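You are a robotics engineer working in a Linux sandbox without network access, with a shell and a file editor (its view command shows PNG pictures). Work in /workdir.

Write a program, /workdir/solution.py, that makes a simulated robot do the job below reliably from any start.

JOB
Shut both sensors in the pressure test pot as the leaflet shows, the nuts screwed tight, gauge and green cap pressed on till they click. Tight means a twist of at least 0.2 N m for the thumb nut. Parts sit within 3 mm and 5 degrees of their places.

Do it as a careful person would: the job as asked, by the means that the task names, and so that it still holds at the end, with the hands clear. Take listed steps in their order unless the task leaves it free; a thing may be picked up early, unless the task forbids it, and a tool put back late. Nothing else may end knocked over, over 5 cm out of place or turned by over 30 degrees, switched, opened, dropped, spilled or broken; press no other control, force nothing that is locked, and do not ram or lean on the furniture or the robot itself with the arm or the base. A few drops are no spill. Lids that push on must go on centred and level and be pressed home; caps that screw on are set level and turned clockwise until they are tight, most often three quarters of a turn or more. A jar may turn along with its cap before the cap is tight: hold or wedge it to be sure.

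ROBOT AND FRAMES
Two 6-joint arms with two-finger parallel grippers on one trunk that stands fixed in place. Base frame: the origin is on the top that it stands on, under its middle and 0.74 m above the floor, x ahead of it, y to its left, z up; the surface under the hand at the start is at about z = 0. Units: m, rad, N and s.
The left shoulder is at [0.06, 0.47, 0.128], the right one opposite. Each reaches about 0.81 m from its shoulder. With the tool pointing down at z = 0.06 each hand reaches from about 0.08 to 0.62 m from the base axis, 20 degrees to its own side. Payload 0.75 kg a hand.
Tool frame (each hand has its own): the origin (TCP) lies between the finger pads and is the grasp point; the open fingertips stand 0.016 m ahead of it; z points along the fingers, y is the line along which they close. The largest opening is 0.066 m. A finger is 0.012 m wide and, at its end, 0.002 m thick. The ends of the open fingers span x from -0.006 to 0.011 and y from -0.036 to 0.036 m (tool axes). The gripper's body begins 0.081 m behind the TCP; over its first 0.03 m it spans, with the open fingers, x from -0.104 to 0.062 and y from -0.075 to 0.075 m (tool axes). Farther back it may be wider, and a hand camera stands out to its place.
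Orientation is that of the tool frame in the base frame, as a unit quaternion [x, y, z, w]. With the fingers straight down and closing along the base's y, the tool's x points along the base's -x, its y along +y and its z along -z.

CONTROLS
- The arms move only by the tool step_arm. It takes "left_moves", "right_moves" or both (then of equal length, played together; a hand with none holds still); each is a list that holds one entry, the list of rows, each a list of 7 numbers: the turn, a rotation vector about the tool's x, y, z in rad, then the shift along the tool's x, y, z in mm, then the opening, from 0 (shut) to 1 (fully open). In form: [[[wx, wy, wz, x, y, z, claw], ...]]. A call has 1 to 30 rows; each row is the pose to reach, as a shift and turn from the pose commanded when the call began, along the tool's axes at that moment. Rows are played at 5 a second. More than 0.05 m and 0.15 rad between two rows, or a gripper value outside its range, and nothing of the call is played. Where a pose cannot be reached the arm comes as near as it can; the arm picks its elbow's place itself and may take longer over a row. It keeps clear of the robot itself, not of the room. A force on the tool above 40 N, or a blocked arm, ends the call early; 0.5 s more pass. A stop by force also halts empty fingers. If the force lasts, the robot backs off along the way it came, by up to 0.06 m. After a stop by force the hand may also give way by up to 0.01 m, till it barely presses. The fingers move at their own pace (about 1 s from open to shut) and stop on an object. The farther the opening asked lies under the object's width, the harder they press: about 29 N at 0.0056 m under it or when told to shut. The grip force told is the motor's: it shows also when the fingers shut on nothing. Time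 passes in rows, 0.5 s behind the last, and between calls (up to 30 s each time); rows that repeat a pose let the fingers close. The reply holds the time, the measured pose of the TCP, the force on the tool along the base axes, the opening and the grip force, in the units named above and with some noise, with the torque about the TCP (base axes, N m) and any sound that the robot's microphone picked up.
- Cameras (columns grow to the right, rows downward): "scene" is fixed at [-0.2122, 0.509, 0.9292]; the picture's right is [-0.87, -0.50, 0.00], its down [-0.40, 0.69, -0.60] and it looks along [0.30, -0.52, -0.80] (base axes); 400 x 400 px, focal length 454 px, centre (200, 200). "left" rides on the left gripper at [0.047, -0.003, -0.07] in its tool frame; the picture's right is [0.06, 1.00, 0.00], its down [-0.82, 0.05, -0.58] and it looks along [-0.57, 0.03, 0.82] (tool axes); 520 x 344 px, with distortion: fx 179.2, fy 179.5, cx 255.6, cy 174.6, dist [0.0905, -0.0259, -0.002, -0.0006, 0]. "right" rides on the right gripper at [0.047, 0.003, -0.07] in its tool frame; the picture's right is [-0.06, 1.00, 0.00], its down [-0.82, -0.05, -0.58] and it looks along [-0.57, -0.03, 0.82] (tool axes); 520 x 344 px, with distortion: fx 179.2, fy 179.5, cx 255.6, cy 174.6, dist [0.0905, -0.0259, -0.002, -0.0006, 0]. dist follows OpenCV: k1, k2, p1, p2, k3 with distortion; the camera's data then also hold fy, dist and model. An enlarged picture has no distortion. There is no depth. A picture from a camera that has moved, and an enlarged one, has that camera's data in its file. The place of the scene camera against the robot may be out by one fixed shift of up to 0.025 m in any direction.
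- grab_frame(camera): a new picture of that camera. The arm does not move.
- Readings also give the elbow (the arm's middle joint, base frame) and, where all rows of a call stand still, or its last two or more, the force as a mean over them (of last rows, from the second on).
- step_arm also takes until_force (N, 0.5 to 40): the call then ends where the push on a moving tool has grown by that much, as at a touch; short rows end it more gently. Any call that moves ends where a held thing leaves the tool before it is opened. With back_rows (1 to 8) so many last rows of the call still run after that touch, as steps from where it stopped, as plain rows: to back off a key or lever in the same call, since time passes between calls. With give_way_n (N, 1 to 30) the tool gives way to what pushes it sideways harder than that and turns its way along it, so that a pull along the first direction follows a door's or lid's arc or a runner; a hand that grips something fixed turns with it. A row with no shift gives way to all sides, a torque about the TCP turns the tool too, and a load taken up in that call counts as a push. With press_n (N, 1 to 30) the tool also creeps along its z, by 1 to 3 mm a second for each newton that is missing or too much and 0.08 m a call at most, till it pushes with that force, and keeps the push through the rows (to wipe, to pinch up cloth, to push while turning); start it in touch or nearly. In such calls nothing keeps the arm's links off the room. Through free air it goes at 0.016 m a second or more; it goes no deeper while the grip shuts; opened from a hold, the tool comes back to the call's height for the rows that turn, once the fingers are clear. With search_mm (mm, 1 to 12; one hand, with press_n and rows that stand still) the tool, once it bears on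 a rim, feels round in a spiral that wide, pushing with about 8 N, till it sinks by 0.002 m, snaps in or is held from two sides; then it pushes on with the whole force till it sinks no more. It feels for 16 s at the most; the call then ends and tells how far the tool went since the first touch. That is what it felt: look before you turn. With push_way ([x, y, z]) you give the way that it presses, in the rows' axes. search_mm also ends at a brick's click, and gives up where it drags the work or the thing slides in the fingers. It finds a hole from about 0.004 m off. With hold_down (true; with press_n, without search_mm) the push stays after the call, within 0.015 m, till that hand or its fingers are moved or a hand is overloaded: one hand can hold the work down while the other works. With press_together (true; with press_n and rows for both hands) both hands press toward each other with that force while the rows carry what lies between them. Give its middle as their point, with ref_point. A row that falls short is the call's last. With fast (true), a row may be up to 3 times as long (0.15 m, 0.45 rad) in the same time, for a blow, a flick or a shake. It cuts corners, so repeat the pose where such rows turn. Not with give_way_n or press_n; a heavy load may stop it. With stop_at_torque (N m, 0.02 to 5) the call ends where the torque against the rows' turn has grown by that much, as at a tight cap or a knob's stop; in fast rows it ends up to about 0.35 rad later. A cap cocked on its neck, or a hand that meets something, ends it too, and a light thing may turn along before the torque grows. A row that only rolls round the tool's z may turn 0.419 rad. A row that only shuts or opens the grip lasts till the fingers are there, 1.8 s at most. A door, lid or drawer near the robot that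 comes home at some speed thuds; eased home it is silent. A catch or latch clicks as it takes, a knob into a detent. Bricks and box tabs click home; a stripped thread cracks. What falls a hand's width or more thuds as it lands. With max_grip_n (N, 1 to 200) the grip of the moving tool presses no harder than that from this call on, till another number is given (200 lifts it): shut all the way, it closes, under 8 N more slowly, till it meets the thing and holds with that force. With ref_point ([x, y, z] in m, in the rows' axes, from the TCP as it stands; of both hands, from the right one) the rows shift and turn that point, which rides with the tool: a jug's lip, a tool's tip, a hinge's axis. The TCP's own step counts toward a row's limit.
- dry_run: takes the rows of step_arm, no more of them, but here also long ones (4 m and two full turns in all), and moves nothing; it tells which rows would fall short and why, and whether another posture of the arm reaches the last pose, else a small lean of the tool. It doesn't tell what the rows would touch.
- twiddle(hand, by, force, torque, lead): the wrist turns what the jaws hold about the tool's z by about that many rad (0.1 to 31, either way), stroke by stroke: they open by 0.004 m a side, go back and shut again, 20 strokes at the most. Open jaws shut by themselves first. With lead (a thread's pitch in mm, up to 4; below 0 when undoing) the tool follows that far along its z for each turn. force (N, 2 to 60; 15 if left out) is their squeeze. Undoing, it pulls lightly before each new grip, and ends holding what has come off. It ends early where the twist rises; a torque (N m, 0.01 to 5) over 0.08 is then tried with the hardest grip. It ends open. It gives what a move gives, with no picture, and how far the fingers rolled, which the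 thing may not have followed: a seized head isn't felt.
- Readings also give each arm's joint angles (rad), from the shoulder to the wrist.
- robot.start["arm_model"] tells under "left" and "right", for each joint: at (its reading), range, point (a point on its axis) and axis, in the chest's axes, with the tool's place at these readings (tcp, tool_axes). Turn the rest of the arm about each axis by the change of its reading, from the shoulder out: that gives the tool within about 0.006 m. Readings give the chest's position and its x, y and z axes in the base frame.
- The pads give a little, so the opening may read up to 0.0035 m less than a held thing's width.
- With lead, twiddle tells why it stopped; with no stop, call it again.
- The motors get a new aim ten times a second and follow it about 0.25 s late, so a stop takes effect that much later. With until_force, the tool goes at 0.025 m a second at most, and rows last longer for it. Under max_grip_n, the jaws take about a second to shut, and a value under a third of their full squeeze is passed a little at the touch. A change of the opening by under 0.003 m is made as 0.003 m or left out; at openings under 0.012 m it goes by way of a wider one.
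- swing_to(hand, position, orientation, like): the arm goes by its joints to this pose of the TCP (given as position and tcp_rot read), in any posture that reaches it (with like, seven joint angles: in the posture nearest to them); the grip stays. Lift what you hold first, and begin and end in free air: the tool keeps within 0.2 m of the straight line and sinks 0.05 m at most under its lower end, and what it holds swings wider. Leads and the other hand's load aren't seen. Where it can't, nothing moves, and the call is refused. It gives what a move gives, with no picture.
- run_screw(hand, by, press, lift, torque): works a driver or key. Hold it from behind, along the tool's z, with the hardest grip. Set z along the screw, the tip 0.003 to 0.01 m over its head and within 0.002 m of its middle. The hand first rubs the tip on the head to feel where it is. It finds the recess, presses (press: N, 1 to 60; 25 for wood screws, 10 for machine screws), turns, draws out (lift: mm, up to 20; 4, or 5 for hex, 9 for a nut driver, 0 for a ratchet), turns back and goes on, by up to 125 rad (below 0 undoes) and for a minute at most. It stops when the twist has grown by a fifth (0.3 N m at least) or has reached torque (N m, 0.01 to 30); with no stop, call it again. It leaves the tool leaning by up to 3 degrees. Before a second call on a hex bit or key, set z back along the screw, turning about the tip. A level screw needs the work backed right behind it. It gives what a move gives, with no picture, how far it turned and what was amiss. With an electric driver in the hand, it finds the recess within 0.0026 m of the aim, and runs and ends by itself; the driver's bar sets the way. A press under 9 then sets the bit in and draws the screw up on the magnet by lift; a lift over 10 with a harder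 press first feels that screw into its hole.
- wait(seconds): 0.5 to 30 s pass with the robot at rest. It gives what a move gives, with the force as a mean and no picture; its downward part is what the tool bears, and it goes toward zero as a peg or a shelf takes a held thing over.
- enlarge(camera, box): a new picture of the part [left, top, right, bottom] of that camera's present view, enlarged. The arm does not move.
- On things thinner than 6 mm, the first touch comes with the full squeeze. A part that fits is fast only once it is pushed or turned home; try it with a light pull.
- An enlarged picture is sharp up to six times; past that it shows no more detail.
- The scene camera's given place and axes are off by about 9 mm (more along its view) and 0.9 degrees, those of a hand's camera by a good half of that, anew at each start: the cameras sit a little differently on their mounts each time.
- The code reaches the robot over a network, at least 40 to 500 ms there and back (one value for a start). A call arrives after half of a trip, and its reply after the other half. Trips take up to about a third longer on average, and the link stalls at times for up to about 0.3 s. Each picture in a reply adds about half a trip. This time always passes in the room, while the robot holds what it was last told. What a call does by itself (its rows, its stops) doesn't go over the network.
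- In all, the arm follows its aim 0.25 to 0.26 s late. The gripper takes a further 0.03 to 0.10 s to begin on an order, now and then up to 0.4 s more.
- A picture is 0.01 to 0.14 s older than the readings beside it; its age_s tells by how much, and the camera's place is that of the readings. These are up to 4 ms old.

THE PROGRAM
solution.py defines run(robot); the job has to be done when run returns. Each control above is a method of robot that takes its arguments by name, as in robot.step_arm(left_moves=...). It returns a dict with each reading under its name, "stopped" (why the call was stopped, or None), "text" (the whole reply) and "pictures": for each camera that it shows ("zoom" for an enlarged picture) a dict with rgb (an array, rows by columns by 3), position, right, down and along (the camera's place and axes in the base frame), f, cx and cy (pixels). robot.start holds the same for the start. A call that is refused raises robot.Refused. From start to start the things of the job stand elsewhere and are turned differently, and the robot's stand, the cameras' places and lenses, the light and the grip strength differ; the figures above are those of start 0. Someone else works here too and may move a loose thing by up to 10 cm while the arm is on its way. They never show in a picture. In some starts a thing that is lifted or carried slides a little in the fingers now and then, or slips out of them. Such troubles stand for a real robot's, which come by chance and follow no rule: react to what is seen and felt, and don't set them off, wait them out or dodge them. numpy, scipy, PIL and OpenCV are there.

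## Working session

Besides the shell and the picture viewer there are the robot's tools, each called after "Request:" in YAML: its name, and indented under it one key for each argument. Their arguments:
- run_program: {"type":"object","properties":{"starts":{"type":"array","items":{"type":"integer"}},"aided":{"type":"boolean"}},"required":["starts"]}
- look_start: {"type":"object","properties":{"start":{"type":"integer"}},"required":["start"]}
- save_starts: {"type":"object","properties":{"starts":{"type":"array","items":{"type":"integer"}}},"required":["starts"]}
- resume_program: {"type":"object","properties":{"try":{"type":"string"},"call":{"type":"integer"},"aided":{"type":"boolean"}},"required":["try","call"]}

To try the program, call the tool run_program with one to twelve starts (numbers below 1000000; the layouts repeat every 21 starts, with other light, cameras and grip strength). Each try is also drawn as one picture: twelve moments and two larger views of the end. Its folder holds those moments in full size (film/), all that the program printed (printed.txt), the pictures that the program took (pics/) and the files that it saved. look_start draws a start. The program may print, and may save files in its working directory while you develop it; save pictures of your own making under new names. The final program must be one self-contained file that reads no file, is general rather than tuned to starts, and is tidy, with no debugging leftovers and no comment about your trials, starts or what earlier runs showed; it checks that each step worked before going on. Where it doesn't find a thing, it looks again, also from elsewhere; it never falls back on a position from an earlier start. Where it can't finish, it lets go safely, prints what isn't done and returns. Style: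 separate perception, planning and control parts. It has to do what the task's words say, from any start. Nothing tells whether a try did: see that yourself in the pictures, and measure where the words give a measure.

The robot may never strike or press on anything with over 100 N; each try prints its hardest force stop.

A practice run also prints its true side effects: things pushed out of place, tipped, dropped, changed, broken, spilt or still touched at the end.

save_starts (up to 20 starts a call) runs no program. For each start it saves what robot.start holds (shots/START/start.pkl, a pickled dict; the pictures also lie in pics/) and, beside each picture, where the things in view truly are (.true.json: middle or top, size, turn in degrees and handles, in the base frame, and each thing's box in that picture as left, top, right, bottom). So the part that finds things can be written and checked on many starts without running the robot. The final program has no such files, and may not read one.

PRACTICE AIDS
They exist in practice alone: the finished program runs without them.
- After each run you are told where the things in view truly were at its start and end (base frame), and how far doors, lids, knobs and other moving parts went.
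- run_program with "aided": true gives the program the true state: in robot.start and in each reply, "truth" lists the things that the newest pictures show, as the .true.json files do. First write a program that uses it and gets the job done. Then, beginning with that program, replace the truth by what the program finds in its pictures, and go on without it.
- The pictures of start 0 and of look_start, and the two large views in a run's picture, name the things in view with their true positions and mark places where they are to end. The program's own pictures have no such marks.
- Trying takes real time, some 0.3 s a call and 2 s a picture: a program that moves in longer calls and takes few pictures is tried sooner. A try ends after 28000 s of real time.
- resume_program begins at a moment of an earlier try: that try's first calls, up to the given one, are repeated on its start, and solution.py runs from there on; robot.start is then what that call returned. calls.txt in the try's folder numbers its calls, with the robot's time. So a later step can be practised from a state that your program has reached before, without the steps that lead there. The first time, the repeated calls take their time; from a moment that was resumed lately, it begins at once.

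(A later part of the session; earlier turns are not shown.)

```bash
cd /workdir && ls && wc -l src/*.py
```

```text
calls.py
dev.py
dev_head.py
dev_tail.py
e10.py
e11.py
e6.py
e7.py
e8.py
e9.py
ed.py
kin_005_start0.pkl
kin_005_start1.pkl
lab.py
m.sh
mk.sh
mont.py
old
pics
rp.py
runs
shots
sim.py
solution.py
src
start0
t1.py
t10.py
t11.py
t12.py
t13.py
t14.py
t15.py
t16.py
t17.py
t18.py
t19.py
t2.py
t20.py
t21.py
t22.py
t23.py
t24.py
t3.py
t30.py
t31.py
t32.py
t33.py
t34.py
t4.py
t5.py
t6.py
t7.py
t8.py
t9.py
v
x.py
xlib.py
  310 src/a_geometry.py
   94 src/b_parts.py
  504 src/c_perception.py
  270 src/d_finder.py
  196 src/e_planning.py
  213 src/f_control.py
  414 src/g_job.py
 2001 total
```

```bash
cd /workdir && cat src/g_job.py
```

```text
# ======================================================================
# The job: the leaflet's steps, each one checked before the next.
# ======================================================================

class Seat:
    """A part's place in the pot's frame. It comes down from `rise` above it, may first touch at `rim`,
    and goes without force as far as `drop`. Let go, it stays at `rest`."""

    def __init__(self, place, rise, rim, drop=0.0, rest=0.0, clicks=False):
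        self.place, self.rise, self.rim, self.drop, self.rest, self.clicks = place, rise, rim, drop, rest, clicks
        self.lowest = 0.0 if clicks else drop


NUTS = ['nut 1', 'nut 2', 'nut 3']
SEATS = {
    'lower seal': Seat(shift(z=14), 128, 12, 11.2),
    'cradle': Seat(shift(z=26), 116, 3),
    'sensor 1': Seat(shift(y=SLOT, z=33), 109, 13),
    'sensor 2': Seat(shift(y=-SLOT, z=33), 109, 13),
    'barrel': Seat(shift(z=20), 122, 6),
    'upper seal': Seat(shift(z=104.3), 38, 5.9, 3.8),
    'lid': Seat(shift(z=107.8), 35, 16.2),
    **{name: Seat(shift(*rod[:2], 121.0), 28, 9.0, 5.8, 6.0) for name, rod in zip(NUTS, RODS)},
    'gauge': Seat(shift(z=132.0), 35, 10.8, 1.8, clicks=True),
    'cap': Seat(shift(*INLET[:2], 24.1), 25, 11, 7.5, clicks=True),
}


class Job:
    TRIES = 4
    NUT_OPENING = 33.0
    TWIST = 0.33

    def __init__(self, robot):
        self.belief = Belief(robot.start)
        self.eyes = Eyes(robot, self.belief)
        self.arms = {}
        self.arms.update({hand: Arm(robot, self.belief, hand, self.arms) for hand in HANDS})
        self.homes = dict(self.belief.joints)
        self.finder, self.origins, self.places = None, {}, {}
        self.steps = [('put in the ' + name, self.place, name) for name in list(SEATS)[:7]]
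        for name in NUTS:
            self.steps += [('put on ' + name, self.place, name), ('run down ' + name, self.run_down, name)]
        self.steps += [('tighten ' + name, self.tighten, name) for name in NUTS * 2]
        self.steps += [('press on the ' + name, self.place, name) for name in ('gauge', 'cap')]

    def do(self):
        self.survey()
        while self.steps:
            self.attempt(*self.steps[0][1:])
            self.steps.pop(0)

    def attempt(self, step, name):
        for left in reversed(range(self.TRIES)):
            try:
                return step(name)
            except Trouble as trouble:
                print('Trouble:', trouble)
                if not left:
                    raise
                self.recover(name)

    # ---- looking

    def visit(self, hand, target, *choices, reserved=(), **more):
        """Moves a hand to where its camera sees the target; tells whether there is such a place."""
        q = Room(self.belief, hand, reserved=reserved).viewpoint(np.array(target, float), *choices, **more)
        if q is not None:
            self.arms[hand].go(q)
            self.arms[hand].set_opening(OPEN)
        return q is not None

    def survey(self):
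        for hand, arm in self.arms.items():
            arm.anchor()
            self.eyes.measure_fingers(hand)
        self.finder, views = Finder(self.belief, self.eyes), []
        for hand, side in zip(HANDS, (1, -1)):
            for target, distance, elevation, swing in (((150, 230, 0), 340, 72, 0), ((200, 200, 0), 330, 60, -45),
                                                       ((120, 200, 0), 330, 80, 50), ((200, 0, 30), 330, 55, 0)):
                if self.visit(hand, np.multiply(target, (1, side, 1)), [distance, distance + 40], [elevation],
                              turns=[side * swing]):
                    views.append(self.eyes.view(hand))
                    self.finder.take_stock(views[-1])
                    if len(views) % 2 == 0:
                        self.finder.review(views)
        views.append(self.eyes.view('scene'))
        self.finder.take_stock(views[-1], [])
        self.finder.place_leaflet(views)
        self.eyes.denied.clear()
        self.search(STOCK)

    def search(self, names, near=(150, 0)):
        """Looks over the table, beginning near a spot, until each of these parts has been seen twice."""
        belief = self.belief
        spots = sorted(itertools.product((20, 160, 300), (-400, -260, -110, 110, 260, 400)),
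                       key=lambda spot: length(np.subtract(spot, near)))
        for look in range(len(spots) + 8):
            missing = self.finder.missing(names)
            if not missing or not spots:
                break
            guessed = [name for name in missing if name in belief.parts]
            spot = belief.where(guessed[look % len(guessed)])[:2, 3] if guessed and look % 3 < 2 else spots.pop(0)
            hand = HANDS[int(spot[1] < 0)]
            turns = np.roll((0, 35, -35, 70, -70), -look)
            if not belief.carried_by(hand) and self.visit(hand, (*spot, 0), (270, 310, 360), (85, 75, 62), turns=turns):
                self.finder.take_stock(self.eyes.view(hand), names)
        lost = [name for name in names if name not in belief.parts]
        if lost:
            raise Trouble('the %s is not to be found' % ', '.join(lost))

    def make_way(self, worker, work=()):
        """Parks the other hand where it sees the pot from the side and is clear of the worker at these poses."""
        belief, hand = self.belief, other_than(worker)
        postures = [q for q in (belief.joints_for(worker, T) for T in work) if q is not None]
        reserved = [body for q in postures for body in belief.arm_bodies(worker, q)]
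        if not self.visit(hand, apply(belief.where('base'), (0, 0, 70)), (300, 340, 400, 470), (33, 42, 55),
                          reserved=reserved):
            self.arms[hand].go(self.homes[hand])

    def sees(self, *names, first=HANDS[0]):
        """Looks with both hands' cameras and tells whether they show these parts."""
        return set(names) <= self.eyes.look(first, *names) | self.eyes.look(other_than(first), *names)

    def loose_parts(self):
        return [name for name in STOCK if name in self.belief.parts and self.belief.parents[name] is None]

    # ---- taking a part

    def fetch(self, name):
        """Picks the part up with the hand that can place it."""
        belief, seat = self.belief, SEATS[name]
        doubtful = [other for other in self.loose_parts() if other in self.eyes.denied]
        for other in doubtful:
            self.finder.distrust(other)
        self.search(sorted({name, *doubtful}, key=STOCK.index), belief.where(name)[:2, 3])
        plan = plan_transfer(belief, name, belief.where('base') @ seat.place, seat.lowest, seat.rise)
        if plan is None:
            raise Trouble('no hand can bring the %s to its place' % name)
        hand, grasp, place = plan
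        self.make_way(hand, [shift(z=height) @ T @ grasp for T, heights in (
            (belief.where(name), (0, 60)), (place, (0, seat.rise))) for height in heights])
        self.places[name] = inverse(belief.where('base')) @ place
        self.pick(self.arms[hand], name, grasp)

    def pick(self, arm, name, grasp):
        belief, handling = self.belief, HANDLING[kind_of(name)]
        arm.go(arm.joints_for(shift(z=55) @ belief.where(name) @ grasp, afresh=True))
        arm.set_opening(handling.opening)
        for height in (26, 0):
            if name not in self.eyes.look(arm.hand, name):
                raise Trouble('the %s is not where it was' % name)
            T = shift(z=height) @ belief.where(name) @ grasp
            arm.glide(shift(z=8) @ T)
            arm.settle(T, 1.0 if height == 0 else 3.0)
        arm.set_opening(0.0, max_grip_n=200)
        if not -4.5 < arm.width - handling.width < 2.5:
            raise Trouble('the fingers missed the %s' % name)
        self.origins[name] = belief.where(name)
        belief.attach(name, arm.hand)
        aside = apply(belief.mean[name] @ grasp, FINGERTIP)[1]
        belief.mean[name] = shift(y=-aside) @ belief.mean[name]
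        belief.loosen(name, spread(2, 0.7))
        arm.glide(shift(z=32) @ arm.tool)
        if not self.holds(arm, name):
            raise Trouble('the %s is not in the hand' % name)

    def holds(self, arm, name):
        return arm.width > max(1.0, HANDLING[kind_of(name)].width - 5) and name in self.eyes.look(arm.hand, name)

    # ---- placing a part

    def aim(self, name, place, height):
        """The tool's pose with the held part this high over its place."""
        return self.belief.where('base') @ shift(z=height) @ place @ inverse(self.belief.mean[name])

    def offset(self, name):
        """Where the part is against its place."""
        return self.belief.between('base', name)[:3, 3] - SEATS[name].place[:3, 3]

    def inspect(self, arm, name):
        """Measures the held part against the pot."""
        self.belief.loosen(name, spread(0.3, 0.15))
        if not self.sees(name, 'base', first=arm.hand):
            raise Trouble('the %s is not seen over the pot' % name)

    def place(self, name):
        """Brings a part from where it is to its place in the pot."""
        seat = SEATS[name]
        if self.is_seated(name) and not seat.clicks:
            return
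        if self.belief.parents[name] not in HANDS:
            self.fetch(name)
        arm = self.arms[self.belief.parents[name]]
        place = self.carry_over(arm, name)
        arm.settle(self.aim(name, place, self.offset(name)[2]), 1.5)
        arm.glide(self.aim(name, place, seat.rim + (12 if name == 'lower seal' else 7)), 7.0)
        if name == 'lower seal':
            self.hook_on(arm, name, place)
        else:
            self.insert(arm, name, place)
        if seat.clicks:
            self.press_home(arm, name, place)
        self.release(arm, name, shift(z=seat.rest) @ place)
        if not self.sees(name, 'base', first=arm.hand) or not self.is_seated(name):
            raise Trouble('the %s is not in its place' % name)

    def carry_over(self, arm, name):
        """Carries the held part over its place, minding how it has slid in the fingers. Gives its pose to be."""
        belief, seat = self.belief, SEATS[name]
        for there in (False, True):
            planned = belief.where('base') @ self.places[name]
            place = plan_placing(belief, name, planned, seat.lowest, seat.rise)
            if place is None and kind_of(name) not in ('sensor', 'gauge'):
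                self.put_back(arm, name)
                raise Trouble('the %s has to be gripped anew' % name)
            turned = place is not None and not np.allclose(place, planned)
            if turned:
                self.places[name] = inverse(belief.where('base')) @ place
                self.make_way(arm.hand, [self.aim(name, self.places[name], height) for height in (0, seat.rise)])
            if turned or not there:
                arm.go(arm.joints_for(self.aim(name, self.places[name], seat.rise), afresh=True))
                self.inspect(arm, name)
        return self.places[name]

    def put_back(self, arm, name):
        T = self.origins[name] @ inverse(self.belief.mean[name])
        arm.go(arm.joints_for(shift(z=30) @ T, afresh=True))
        arm.glide(shift(z=5) @ T, 5.0)
        arm.glide(shift(z=0.5) @ T, 2.0, free=False)
        self.release(arm, name, self.origins[name], None)

    def is_seated(self, name):
        if name not in self.belief.parts or self.belief.parents[name] != 'base':
            return False
        offset, tilt = self.offset(name), tilt_of(self.belief.between('base', name))
        tilt_allowed = 3.0 if name in ('lower seal', 'barrel', 'lid') else 4.5 if name != 'cap' else 8.0
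        return length(offset[:2]) < 2.5 and offset[2] < SEATS[name].rest + 2.5 and tilt < tilt_allowed * DEG

    def hook_on(self, arm, name, place):
        """A finger does not fit between ring and boss, so the far side is hooked on and the near side let fall."""
        drop = SEATS[name].drop
        grip = apply(place @ inverse(self.belief.mean[name]), FINGERTIP) * (1, 1, 0) + place[2, 3] * UP
        near = unit(grip * (1, 1, 0))
        hooked = pose(grip) @ turn(*np.cross(near, UP) * 4.5 * DEG) @ pose(-grip) @ place
        arm.settle(self.aim(name, hooked, 23), 1.0)
        self.inspect(arm, name)
        arm.settle(self.aim(name, hooked, 21), 0.8)
        arm.glide(self.aim(name, hooked, drop + 3), 3.0, free=False)
        arm.glide(self.aim(name, pose(0.8 * near) @ hooked, drop), 2.0, free=False)

    def insert(self, arm, name, place):
        """Pecks until the part goes past the rim of its seat, then lowers it as far as it goes without force."""
        seat, bias = SEATS[name], np.zeros(3)
        depth = min(seat.rim - seat.drop, 3.5)
        for peck in range(24):
            if peck % 2 == 0:
                if peck:
                    arm.glide(shift(z=6) @ arm.tool, free=False)
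                self.inspect(arm, name)
                arm.settle(self.aim(name, place, seat.rim + 3), 1.0)
            arm.approach(self.aim(name, pose(bias) @ place, seat.rim + 0.5), 4.0, free=False)
            if self.offset(name)[2] < seat.rim - 0.55 * depth:
                break
            bias -= 0.3 * self.offset(name) * (1, 1, 0)
        else:
            raise Trouble('the %s does not go in' % name)
        if self.offset(name)[2] > seat.drop + 1:
            arm.glide(self.aim(name, place, seat.drop - 0.5), 3.0, free=False)
        self.inspect(arm, name)
        if self.offset(name)[2] > seat.drop + 2.5:
            raise Trouble('the %s is not down' % name)

    def press_home(self, arm, name, place):
        """Presses harder and harder, easing off in between, until the part clicks."""
        arm.heard = ''
        for force in (8, 13, 17, 20, 8, 22, 8, 24):
            clicked = 'snap' in arm.heard or 'click' in arm.heard
            arm.push(self.aim(name, place, max(0.0, self.offset(name)[2] - 2)), 12 if clicked else force,
                     self.belief.mean[name][:3, 3])
            if clicked:
                break
        arm.relax()
        if 'snap' not in arm.heard and 'click' not in arm.heard:
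            raise Trouble('the %s did not click' % name)

    def release(self, arm, name, place, parent='base'):
        arm.set_opening(HANDLING[kind_of(name)].loose)
        self.belief.put(name, place, spread(2, 1.5), parent)
        arm.glide(shift(z=40) @ arm.tool, free=False)

    # ---- screwing the nuts down

    def gap_under(self, name):
        return self.belief.between('lid', name)[2, 3] - LID_TOP

    def on_nut(self, hand, name, roll=None):
        """The tool's pose upright on the nut, with the wrist at this roll."""
        belief = self.belief
        T = pose(belief.where(name)[:3, 3], belief.where('base')[:3, :3]) @ shift(z=4.5 + FINGERTIP[2]) @ DOWN
        if roll is None:
            return T
        q = belief.joints_for(hand, T)
        if q is None:
            raise Trouble('the %s hand cannot reach the %s' % (hand, name))
        return belief.tool_at(hand, belief.chains[hand].rolled(q, roll))

    def take_station(self, name):
        """Brings the hand that can turn the nut farthest in one stroke over it. Gives its arm and that span."""
        belief = self.belief
        spans = {hand: Room(belief, hand, ignore=(name, other_than(hand))).sweep(self.on_nut(hand, name), self.NUT_OPENING)
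                 for hand in HANDS}
        hand = max(HANDS, key=lambda hand: np.ptp(spans[hand]) - length(belief.between(name, hand)[:2, 3]) / 250)
        arm, (low, high) = self.arms[hand], spans[hand]
        if high - low < 0.8:
            raise Trouble('no hand can turn the %s' % name)
        self.make_way(hand, [self.on_nut(hand, name, roll) for roll in np.linspace(low, high, 8)])
        arm.go(arm.joints_for(shift(z=35) @ self.on_nut(hand, name, low), afresh=True))
        arm.set_opening(self.NUT_OPENING)
        if not self.sees(name, 'base', first=hand):
            raise Trouble('the %s is not on its rod' % name)
        arm.glide(shift(z=8) @ self.on_nut(hand, name, low))
        return arm, low, high

    def stroke(self, arm, name, low, angle, pace, **limits):
        """Winds the wrist back, grips the nut and turns it clockwise. Tells whether the twist stopped that."""
        belief = self.belief
        if arm.wound > low + 0.05:
            arm.roll(low - arm.wound)
        arm.settle(self.on_nut(arm.hand, name, low), 1.2)
        arm.opening = 0.0
        arm.roll(angle, pace, **limits)
        stop, turned, width = arm.stop, arm.wound - low, arm.width
        arm.set_opening(self.NUT_OPENING)
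        if not 19 < width < 27:
            raise Trouble('the fingers missed the %s' % name)
        belief.mean[name] = shift(z=-min(turned / (2 * np.pi), max(0.0, self.gap_under(name)))) @ belief.mean[name]
        belief.loosen(name, spread(0.2, (0.1, 0.1, 0.2)))
        belief.loosen('base', spread((0, 0, 1), (1, 1, 0)))
        if 'base' not in self.eyes.look(other_than(arm.hand), 'base', name):
            self.eyes.look(arm.hand, 'base', name)
        return 'torque' in stop or 'twist' in stop

    def run_down(self, name):
        """Stops short of the lid: one nut that bears on it alone would lever it up."""
        arm, low, high = self.take_station(name)
        for _ in range(int(50 / (high - low))):
            if self.gap_under(name) < 1.2:
                return arm.glide(shift(z=35) @ arm.tool, free=False)
            angle = min(high - low, 2 * np.pi * (self.gap_under(name) - 0.8))
            self.stroke(arm, name, low, angle, 0.41, stop_at_torque=0.15, max_grip_n=12)
        raise Trouble('the %s does not run down' % name)

    def tighten(self, name):
        arm, low, high = self.take_station(name)
        angle = min(high - low, 2.7)
        for _ in range(int(20 / angle)):
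            stalled = self.stroke(arm, name, low, angle, 0.15, stop_at_torque=self.TWIST, max_grip_n=200)
            if stalled and self.gap_under(name) < 1.0:
                return arm.glide(shift(z=35) @ arm.tool, free=False)
        raise Trouble('the %s does not get tight' % name)

    # ---- when something has gone wrong

    def back_off(self, arm, name=None):
        """Lifts a hand straight out of the work; a part that it no longer holds is forgotten."""
        belief = self.belief
        arm.relax()
        for held in belief.carried_by(arm.hand):
            if not self.holds(arm, held):
                belief.attach(held, None)
        if not belief.carried_by(arm.hand) and arm.opening < 1:
            arm.set_opening(HANDLING[kind_of(name)].loose if name else OPEN)
        for _ in range(8):
            if Room(belief, arm.hand).gaps(arm.joints, arm.width).min() > 10 and belief.where(arm.hand)[2, 3] > 60:
                break
            arm.glide(shift(z=25) @ arm.tool, free=False)

    def recover(self, name):
        """Gets the hands clear and finds out where the part is now."""
        belief = self.belief
        for arm in self.arms.values():
            self.back_off(arm, name)
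        if name in belief.parts and belief.parents[name] in HANDS:
            return
        if name in belief.parts and belief.parents[name] == 'base' and self.sees(name, 'base'):
            return
        near = belief.where(name)[:2, 3]
        belief.parts.pop(name, None)
        self.search([name], near)

    def retire(self):
        """Sets down what a hand still holds, and takes the hands away."""
        belief = self.belief
        for hand, arm in self.arms.items():
            try:
                self.back_off(arm)
                for name in belief.carried_by(hand):
                    self.put_back(arm, name)
                arm.go(self.homes[hand])
            except Trouble as trouble:
                print('Trouble:', trouble)


def run(robot):
    job = Job(robot)
    try:
        job.do()
    except (Trouble, robot.Refused) as trouble:
        print('Giving up:', trouble)
    job.retire()
    print('Not done: ' + ', '.join(step[0] for step in job.steps) if job.steps else 'The pot is shut.')
```

```bash
cd /workdir && cat src/a_geometry.py src/b_parts.py
```

```text
import functools
import itertools

import cv2
import numpy as np
from scipy.spatial.transform import Rotation

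# ======================================================================
# Geometry. Lengths are in mm, poses are 4 x 4 matrices.
# ======================================================================

DEG = np.pi / 180
UP = np.array([0.0, 0.0, 1.0])


def pose(position=(0, 0, 0), rotation=None):
    T = np.eye(4)
    T[:3, 3] = position
    if rotation is not None:
        T[:3, :3] = rotation
    return T


def shift(x=0.0, y=0.0, z=0.0):
    return pose((x, y, z))


def turn(x=0.0, y=0.0, z=0.0):
    """The pose that only turns, by this rotation vector."""
    return pose(rotation=cv2.Rodrigues(np.array([x, y, z], float))[0])


def inverse(T):
    return pose(-T[:3, :3].T @ T[:3, 3], T[:3, :3].T)


def apply(T, points):
    return np.asarray(points, float) @ T[:3, :3].T + T[:3, 3]


def step_pose(step):
    """The pose for a step [rotation vector, shift]."""
    return shift(*step[3:]) @ turn(*step[:3])


def step_of(T):
    return np.r_[Rotation.from_matrix(T[:3, :3]).as_rotvec(), T[:3, 3]]


def adjoint(T):
    """Carries a small step from the frame T to the frame that T is given in."""
    R, p = T[:3, :3], T[:3, 3]
    return np.block([[R, np.zeros((3, 3))], [np.cross(p, R.T).T, R]])


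def unit(v):
    v = np.asarray(v, float)
    return v / np.maximum(np.linalg.norm(v, axis=-1, keepdims=True), 1e-12)


def length(v):
    return float(np.linalg.norm(v))


def wrap(angle, period=2 * np.pi):
    return (angle + period / 2) % period - period / 2


def bearing(v):
    return float(np.arctan2(v[1], v[0]))


def compass(angle):
    return np.array([np.cos(angle), np.sin(angle), 0.0])


def tilt_of(T):
    return float(np.arccos(np.clip(T[2, 2], -1, 1)))


class Round:
    """An upright cylinder, cone or tube. `skin` and `top` name how its faces look."""

    def __init__(self, skin, radius, z0, z1, at=(0, 0), top_radius=None, bore=0.0, top=None):
        self.skin, self.top = skin, top or skin
        self.r0, self.r1 = radius, radius if top_radius is None else top_radius
        self.z0, self.z1, self.bore = z0, z1, bore
        self.at = np.array([at[0], at[1], 0.0])
        self.slope = (self.r1 - self.r0) / (z1 - z0)
        self.aside = bool(self.at.any())

    def hit(self, eye, rays):
        """How far along each ray the solid is met, and whether on its top."""
        o = eye - self.at
        dx, dy, dz = rays.T
        cap_z, cap_r = (self.z1, self.r1) if o[2] > self.z1 else (self.z0, self.r0)
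        t = (cap_z - o[2]) / dz
        rho = np.hypot(o[0] + t * dx, o[1] + t * dy)
        cap = np.where((t > 0) & (rho <= cap_r) & (rho >= self.bore), t, np.inf)
        best = cap
        walls = [(self.r0 + self.slope * (o[2] - self.z0), self.slope, -1)]
        if self.bore:
            walls.append((self.bore, 0.0, 1))
        for r, k, side in walls:
            a = dx * dx + dy * dy - (k * dz) ** 2
            b = o[0] * dx + o[1] * dy - k * r * dz
            disc = b * b - a * (o[0] ** 2 + o[1] ** 2 - r * r)
            t = (-b + side * np.sqrt(np.maximum(disc, 0))) / a
            z = o[2] + t * dz
            met = (disc > 0) & (t > 0) & (z >= self.z0) & (z <= self.z1)
            best = np.minimum(best, np.where(met, t, np.inf))
        return best, (best == cap) & (o[2] > self.z1)

    def edges(self, eye, spacing):
        """Points and tangents on the rims and on the outline seen from `eye`."""
        points, tangents = [], []
        rims = [(self.r0, self.z0), (self.r1, self.z1)] if self.z1 - self.z0 > 0.1 else [(self.r1, self.z1)]
        if self.bore:
            rims += [(self.bore, z) for _, z in rims]
        for r, z in rims:
            a = np.linspace(0, 2 * np.pi, max(10, int(2 * np.pi * r / spacing)), endpoint=False)
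            points.append(np.c_[r * np.cos(a), r * np.sin(a), np.full(len(a), z)])
            tangents.append(np.c_[-np.sin(a), np.cos(a), np.zeros(len(a))])
        o = eye - self.at
        cosine = (self.r0 + self.slope * (o[2] - self.z0)) / max(np.hypot(o[0], o[1]), 1e-9)
        count = int(round((self.z1 - self.z0) / spacing))
        if abs(cosine) < 1 and count:
            s = (np.arange(count)[:, None] + 0.5) / count
            for side in (-1, 1):
                out = compass(bearing(o) + side * np.arccos(cosine))
                foot, head = out * self.r0 + UP * self.z0, out * self.r1 + UP * self.z1
                points.append(foot + s * (head - foot))
                tangents.append(np.tile(unit(head - foot), (count, 1)))
        return np.vstack(points) + self.at, np.vstack(tangents)

    def distance(self, points):
        """How far the points are from the solid, about; below zero inside."""
        p = points - self.at
        rho = np.hypot(p[..., 0], p[..., 1])
        radial = rho - max(self.r0, self.r1)
        if self.bore:
            radial = np.maximum(radial, self.bore - rho)
        axial = np.maximum(self.z0 - p[..., 2], p[..., 2] - self.z1)
        return np.hypot(np.maximum(radial, 0), np.maximum(axial, 0)) + np.minimum(np.maximum(radial, axial), 0)


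class Prism:
    """The convex solid between two flat faces, whose corners are given in the same order."""

    aside = True

    def __init__(self, skin, first, second, top=None):
        self.skin, self.top = skin, top or skin
        self.corners = np.array([first, second], float)
        low, high = self.corners
        ends = [np.cross(face[1] - face[0], face[2] - face[1]) for face in (low, high)]
        normals = unit(np.vstack([np.cross(np.roll(low, -1, axis=0) - low, high - low), *ends]))
        anchors = np.vstack([low, low[0], high[0]])
        self.normals = normals * np.sign(((anchors - self.corners.mean(axis=(0, 1))) * normals).sum(axis=1))[:, None]
        self.offsets = (self.normals * anchors).sum(axis=1)

    def hit(self, eye, rays):
        along = rays @ self.normals.T
        t = (self.offsets - self.normals @ eye) / along
        entries = np.where(along < 0, t, -np.inf)
        near, far = entries.max(axis=1), np.where(along < 0, np.inf, t).min(axis=1)
        return np.where((near < far) & (near > 0), near, np.inf), near == entries[:, -1]

    def edges(self, eye, spacing):
        low, high = self.corners
        starts = np.vstack([low, high, low])
        spans = np.vstack([np.roll(low, -1, axis=0), np.roll(high, -1, axis=0), high]) - starts
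        counts = np.round(np.linalg.norm(spans, axis=1) / spacing).astype(int)
        which = np.repeat(np.arange(len(starts)), counts)
        share = np.concatenate([(np.arange(n) + 0.5) / max(n, 1) for n in counts])
        return starts[which] + share[:, None] * spans[which], unit(spans)[which]

    def distance(self, points):
        beyond = points @ self.normals.T - self.offsets
        if len(self.normals) > 6:
            return beyond.max(axis=-1)
        return np.linalg.norm(np.maximum(beyond, 0), axis=-1) + np.minimum(beyond.max(axis=-1), 0)


def block(skin, x, y, z, top=None, top_x=None, top_y=None):
    """A box along the axes, which may taper to `top_x` and `top_y`."""
    faces = [[(xs[i], ys[j], height) for i, j in ((0, 0), (1, 0), (1, 1), (0, 1))]
             for xs, ys, height in ((x, y, z[0]), (top_x or x, top_y or y, z[1]))]
    return Prism(skin, *faces, top)


def slab(skin, width, thickness, height, rounding, inset=0.0):
    """An upright plate with rounded corners."""
    radius = rounding - inset
    profile = [(np.sign(np.cos(corner)) * (width / 2 - rounding) + radius * np.cos(corner + more),
                np.sign(np.sin(corner)) * (height / 2 - rounding) + radius * np.sin(corner + more) + height / 2)
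               for corner in np.radians([45, 135, 225, 315]) for more in np.radians([-45, -22.5, 0, 22.5, 45])]
    return Prism(skin, *[[(x, y, z) for x, z in profile] for y in (-thickness / 2, thickness / 2)])


class Shape:
    """A rigid body made of solids."""

    def __init__(self, *solids):
        self.solids = solids
        self.points = np.vstack([solid.edges(np.array([1e4, 0, 0]), 8.0)[0] for solid in solids])
        self.low, self.high = self.points.min(axis=0), self.points.max(axis=0)
        self.middle = (self.low + self.high) / 2
        self.radius = np.linalg.norm(self.points - self.middle, axis=1).max() + 1

    def distance(self, points):
        return np.min([solid.distance(points) for solid in self.solids], axis=0)


def gap_between(A, a, B, b, limit):
    """The distance between two placed shapes, or `limit` if it is more."""
    T = inverse(B) @ A
    if length(apply(T, a.middle) - b.middle) > a.radius + b.radius + limit:
        return limit
    for T, first, second in ((T, a, b), (inverse(T), b, a)):
        points = apply(T, first.points)
        points = points[np.all((points > second.low - abs(limit)) & (points < second.high + abs(limit)), axis=1)]
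        if len(points):
            limit = min(limit, second.distance(points).min())
    return limit


@functools.lru_cache(None)
def bar(radius, span):
    return Shape(Round('robot', radius, 0, span))


def link(start, end, radius):
    """Pose and shape of a round bar between two points."""
    span = np.subtract(end, start)
    side = unit(np.cross(span, (0.36, 0.48, 0.8)))
    return pose(start, np.c_[side, np.cross(unit(span), side), unit(span)]), bar(radius, round(length(span)))


class Chain:
    """The kinematics of one arm."""

    JOINTS = [0, 1, 3, 4, 5, 6]

    def __init__(self, model, chest):
        self.home = np.array(model['at'])[self.JOINTS]
        self.limits = np.array(model['range'])[self.JOINTS]
        self.pivots = apply(chest, np.array(model['point'])[self.JOINTS] * 1000)
        self.axes = unit(np.array(model['axis'])[self.JOINTS]) @ chest[:3, :3].T
        axes = Rotation.from_matrix(np.array(model['tool_axes']).T).as_matrix()
        self.tool = chest @ pose(np.array(model['tcp']) * 1000, axes)
        self.shoulder, self.elbow, self.wrist = self.pivots[[1, 2, 4]]
        self.handed = np.sign(self.axes[5] @ self.tool[:3, 2])

    def rolled(self, q, roll):
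        """The posture with the wrist turned this far about the tool's z from its middle."""
        return np.r_[q[:5], self.handed * roll]

    def forward(self, q):
        """The tool's pose, its Jacobian in the tool's frame, and the joints' places."""
        R, p = np.eye(3), np.zeros(3)
        axes, pivots = np.zeros((6, 3)), np.zeros((6, 3))
        for i in range(6):
            axes[i], pivots[i] = R @ self.axes[i], R @ self.pivots[i] + p
            R = R @ cv2.Rodrigues(self.axes[i] * (q[i] - self.home[i]))[0]
            p = pivots[i] - R @ self.pivots[i]
        T = pose(p, R) @ self.tool
        R = T[:3, :3]
        return T, np.vstack([(axes @ R).T, (np.cross(axes, T[:3, 3] - pivots) @ R).T]), pivots

    def refine(self, T, q):
        """The joint angles near q that put the tool at T, or None."""
        q = np.array(q, float)
        for _ in range(12):
            reached, J, _ = self.forward(q)
            miss = step_of(inverse(reached) @ T)
            if length(miss[:3]) < 1e-5 and length(miss[3:]) < 3e-3:
                return q
            change = np.linalg.lstsq(J, miss, rcond=None)[0]
            q += change * min(1.0, 0.6 / np.abs(change).max())
        return None

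    def solve(self, T):
        """The joint angles, elbow up, that put the tool at T, or None."""
        upper, fore = length(self.elbow - self.shoulder), length(self.wrist - self.elbow)

        def posture(wrist):
            out = wrist - self.shoulder
            span = length(out)
            lift = np.arccos(np.clip((upper ** 2 + span ** 2 - fore ** 2) / (2 * upper * span), -1, 1))
            bend = np.arccos(np.clip((upper ** 2 + fore ** 2 - span ** 2) / (2 * upper * fore), -1, 1))
            return np.array([bearing(out), -np.arcsin(out[2] / span) - lift, -bend])

        wrist = apply(T @ inverse(self.tool), self.wrist)
        if length(wrist - self.shoulder) > upper + fore - 2:
            return None
        change = posture(wrist) - posture(self.wrist)
        q = self.home.copy()
        q[:3] += wrap(change[0]) * np.sign(self.axes[0, 2]), change[1], change[2]
        for joint in (4, 5):
            reached, J, _ = self.forward(q)
            axis, which = reached[:3, :3] @ J[:3, joint], 2 if joint == 4 else 0
            now, wanted = (v - axis * (v @ axis) for v in (reached[:3, which], T[:3, which]))
            q[joint] += np.arctan2(np.cross(now, wanted) @ axis, now @ wanted)
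        q = self.refine(T, q)
        return None if q is None else wrap(q)

    def margin(self, q):
        """How far the nearest joint is from its limit."""
        return float(np.minimum(q - self.limits[:, 0], self.limits[:, 1] - q).min())


# ======================================================================
# The parts and the robot: their sizes and looks.
# ======================================================================

HANDS = ('left', 'right')
OPEN = 66.0
FINGERTIP = np.array([3.5, 0.0, 14.56])

# How a face stands out: by its lightness, its red against green and its blue against green (all as
# logarithms), and how much a step in lightness of either sign counts as well.
SKINS = {
    'ground': (0, 0, 0, 0), 'robot': (-1, 0, 0, 0), 'black': (-1, 0, 0, 0), 'hole': (-1, 0, 0, 0),
    'white': (1, 0, 0, 0), 'red': (0, 1, 0, 0), 'green': (0, -1, -0.5, 0), 'blue': (0, -0.7, 0.7, 0),
    'yellow': (0, 0, -1, 0), 'yellow top': (1, 0, -1, 0), 'brass': (0, 0.3, -1, 0), 'wood': (0, 1, -0.5, 0),
    'steel': (0, 0, 1.5, 0.6), 'steel top': (0, 0, 1.5, 0.6), 'glass': (0, -3, 1, 0.2),
    'paper': (0, 0, 1.5, 0.2),
}
SKIN_NUMBER = {skin: number for number, skin in enumerate(SKINS)}
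SKIN_WEIGHTS = np.array(list(SKINS.values()), float)

RODS = [62 * compass(angle * DEG) for angle in (90, 210, 330)]
ROD_TOP = 130.0
INLET = np.array([0.0, -91.1, 0.0])
INLET_TOP = 35.2
SLOT = 10.05
LID_TOP = 13.2

SHAPES = {
    'base': Shape(
        Round('steel', 74, 1, 13.3), Round('steel', 74, 13.3, 14, top_radius=73.3, top='steel top'),
        Round('steel', 44.5, 14, 24), Round('steel', 44.5, 24, 26, top_radius=42.5, top='steel top'),
        block('steel', (-13.5, 13.5), (-103.7, -70), (0, 14.1), top='steel top'),
        Round('brass', 6.5, 14.1, 24.1, INLET), Round('brass', 3.7, 24.1, INLET_TOP - 0.7, INLET),
        Round('brass', 3.7, INLET_TOP - 0.7, INLET_TOP, INLET, top_radius=3),
        *[Round('steel', 3, 14, ROD_TOP - 3, rod) for rod in RODS],
        *[Round('steel', 2.5, ROD_TOP - 3, ROD_TOP, rod, top_radius=2) for rod in RODS]),
    'lower seal': Shape(Round('black', 52.5, 0, 6, bore=45.5)),
    'upper seal': Shape(Round('red', 54, 5.7, 8, bore=45.4), Round('red', 54, 0, 5.7, bore=50.5)),
    'cradle': Shape(
        block('yellow', (-37, 37), (-21, 21), (0, 5)),
        *[block('yellow', (-37, 37), y, (5, 20), top='yellow top') for y in ((-21, -16.5), (-3.6, 3.6), (16.5, 21))],
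        *[block('yellow', x, (-21, 21), (5, 20), top='yellow top') for x in ((-37, -34.6), (34.6, 37))]),
    'sensor': Shape(slab('black', 68, 9.9, 30.5, 9), slab('black', 68, 11.7, 30.5, 9, 0.9),
                    Round('steel', 5.5, 30.5, 34.5), Round('steel', 4.35, 34.5, 55.5), Round('steel', 3.6, 55.5, 68)),
    'barrel': Shape(Round('glass', 50, 0, 90, bore=45.3)),
    'lid': Shape(
        Round('blue', 44.5, 0, 6), Round('blue', 72, 6, 12.2), Round('blue', 72, 12.2, 13.2, top_radius=71),
        Round('brass', 10.9, 13.2, 34.7), Round('brass', 10.9, 34.7, 35, top_radius=10.6),
        Round('hole', 4.3, 35, 35.02), *[Round('hole', 3.55, 13.2, 13.22, rod) for rod in RODS]),
    'nut': Shape(Round('brass', 7.5, 0, 5), Round('brass', 12.37, 5, 14), Round('brass', 12.37, 14, 15, top_radius=11.3)),
    'gauge': Shape(Round('brass', 4, 0, 12), Round('brass', 7.6, 12, 20),
                   Round('black', 24.9, 20.5, 42.3), Round('black', 24.9, 42.3, 43, top_radius=24.2),
                   Round('white', 22.85, 43, 43.02)),
    'cap': Shape(Round('green', 6.7, 0, 13), Round('green', 6.7, 13, 14, top_radius=5.9)),
    'holder': Shape(block('wood', (-75, 75), (-34, 34), (0, 16))),
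    'leaflet': Shape(block('paper', (-210, 210), (-97, 97), (0, 265), top_y=(34, 42))),
}

MAST = [(np.eye(4), Shape(Round('robot', 52, 0, 62), Round('robot', 35, 62, 106))),
        link((-3, 0, 100), (-195, 0, 710), 23)]
ARM_FOOT = Shape(Round('robot', 113, 0, 91))


def across(side, opening, inner, outer):
    return tuple(sorted((side * (opening / 2 + inner), side * (opening / 2 + outer))))


def finger(side, opening, spare=0.0):
    """One finger in the tool's frame; `spare` makes it that much stouter."""
    return block('robot', (-23.3 - spare, 20 + spare), across(side, opening, 6 - spare, 28.8 + spare),
                 (-45, 14.56 + spare), top_x=(-1.46 - spare, 8.54 + spare),
                 top_y=across(side, opening, -0.1 - spare, 1.56 + spare))


@functools.lru_cache(None)
def gripper(opening):
    """The fingers, and the rest of the hand with its cameras, for an opening in whole mm."""
    return Shape(finger(1, opening, 0.4), finger(-1, opening, 0.4)), Shape(
        *[block('robot', (-25, 27), across(side, opening, 4, 30), (-73, -40)) for side in (1, -1)],
        block('robot', (-19, 19), (-75, 75), (-102, -72)),
        block('robot', (-43, -19), (-13, 13), (-135, -85)),
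        block('robot', (-110, -58), (-26, 26), (-145, -88)),
        block('robot', (19, 63), (-12, 12), (-97, -76)),
        Round('robot', 42, -225, -102))


def kind_of(name):
    return name.rstrip(' 123')


def other_than(hand):
    return HANDS[1 - HANDS.index(hand)]
```

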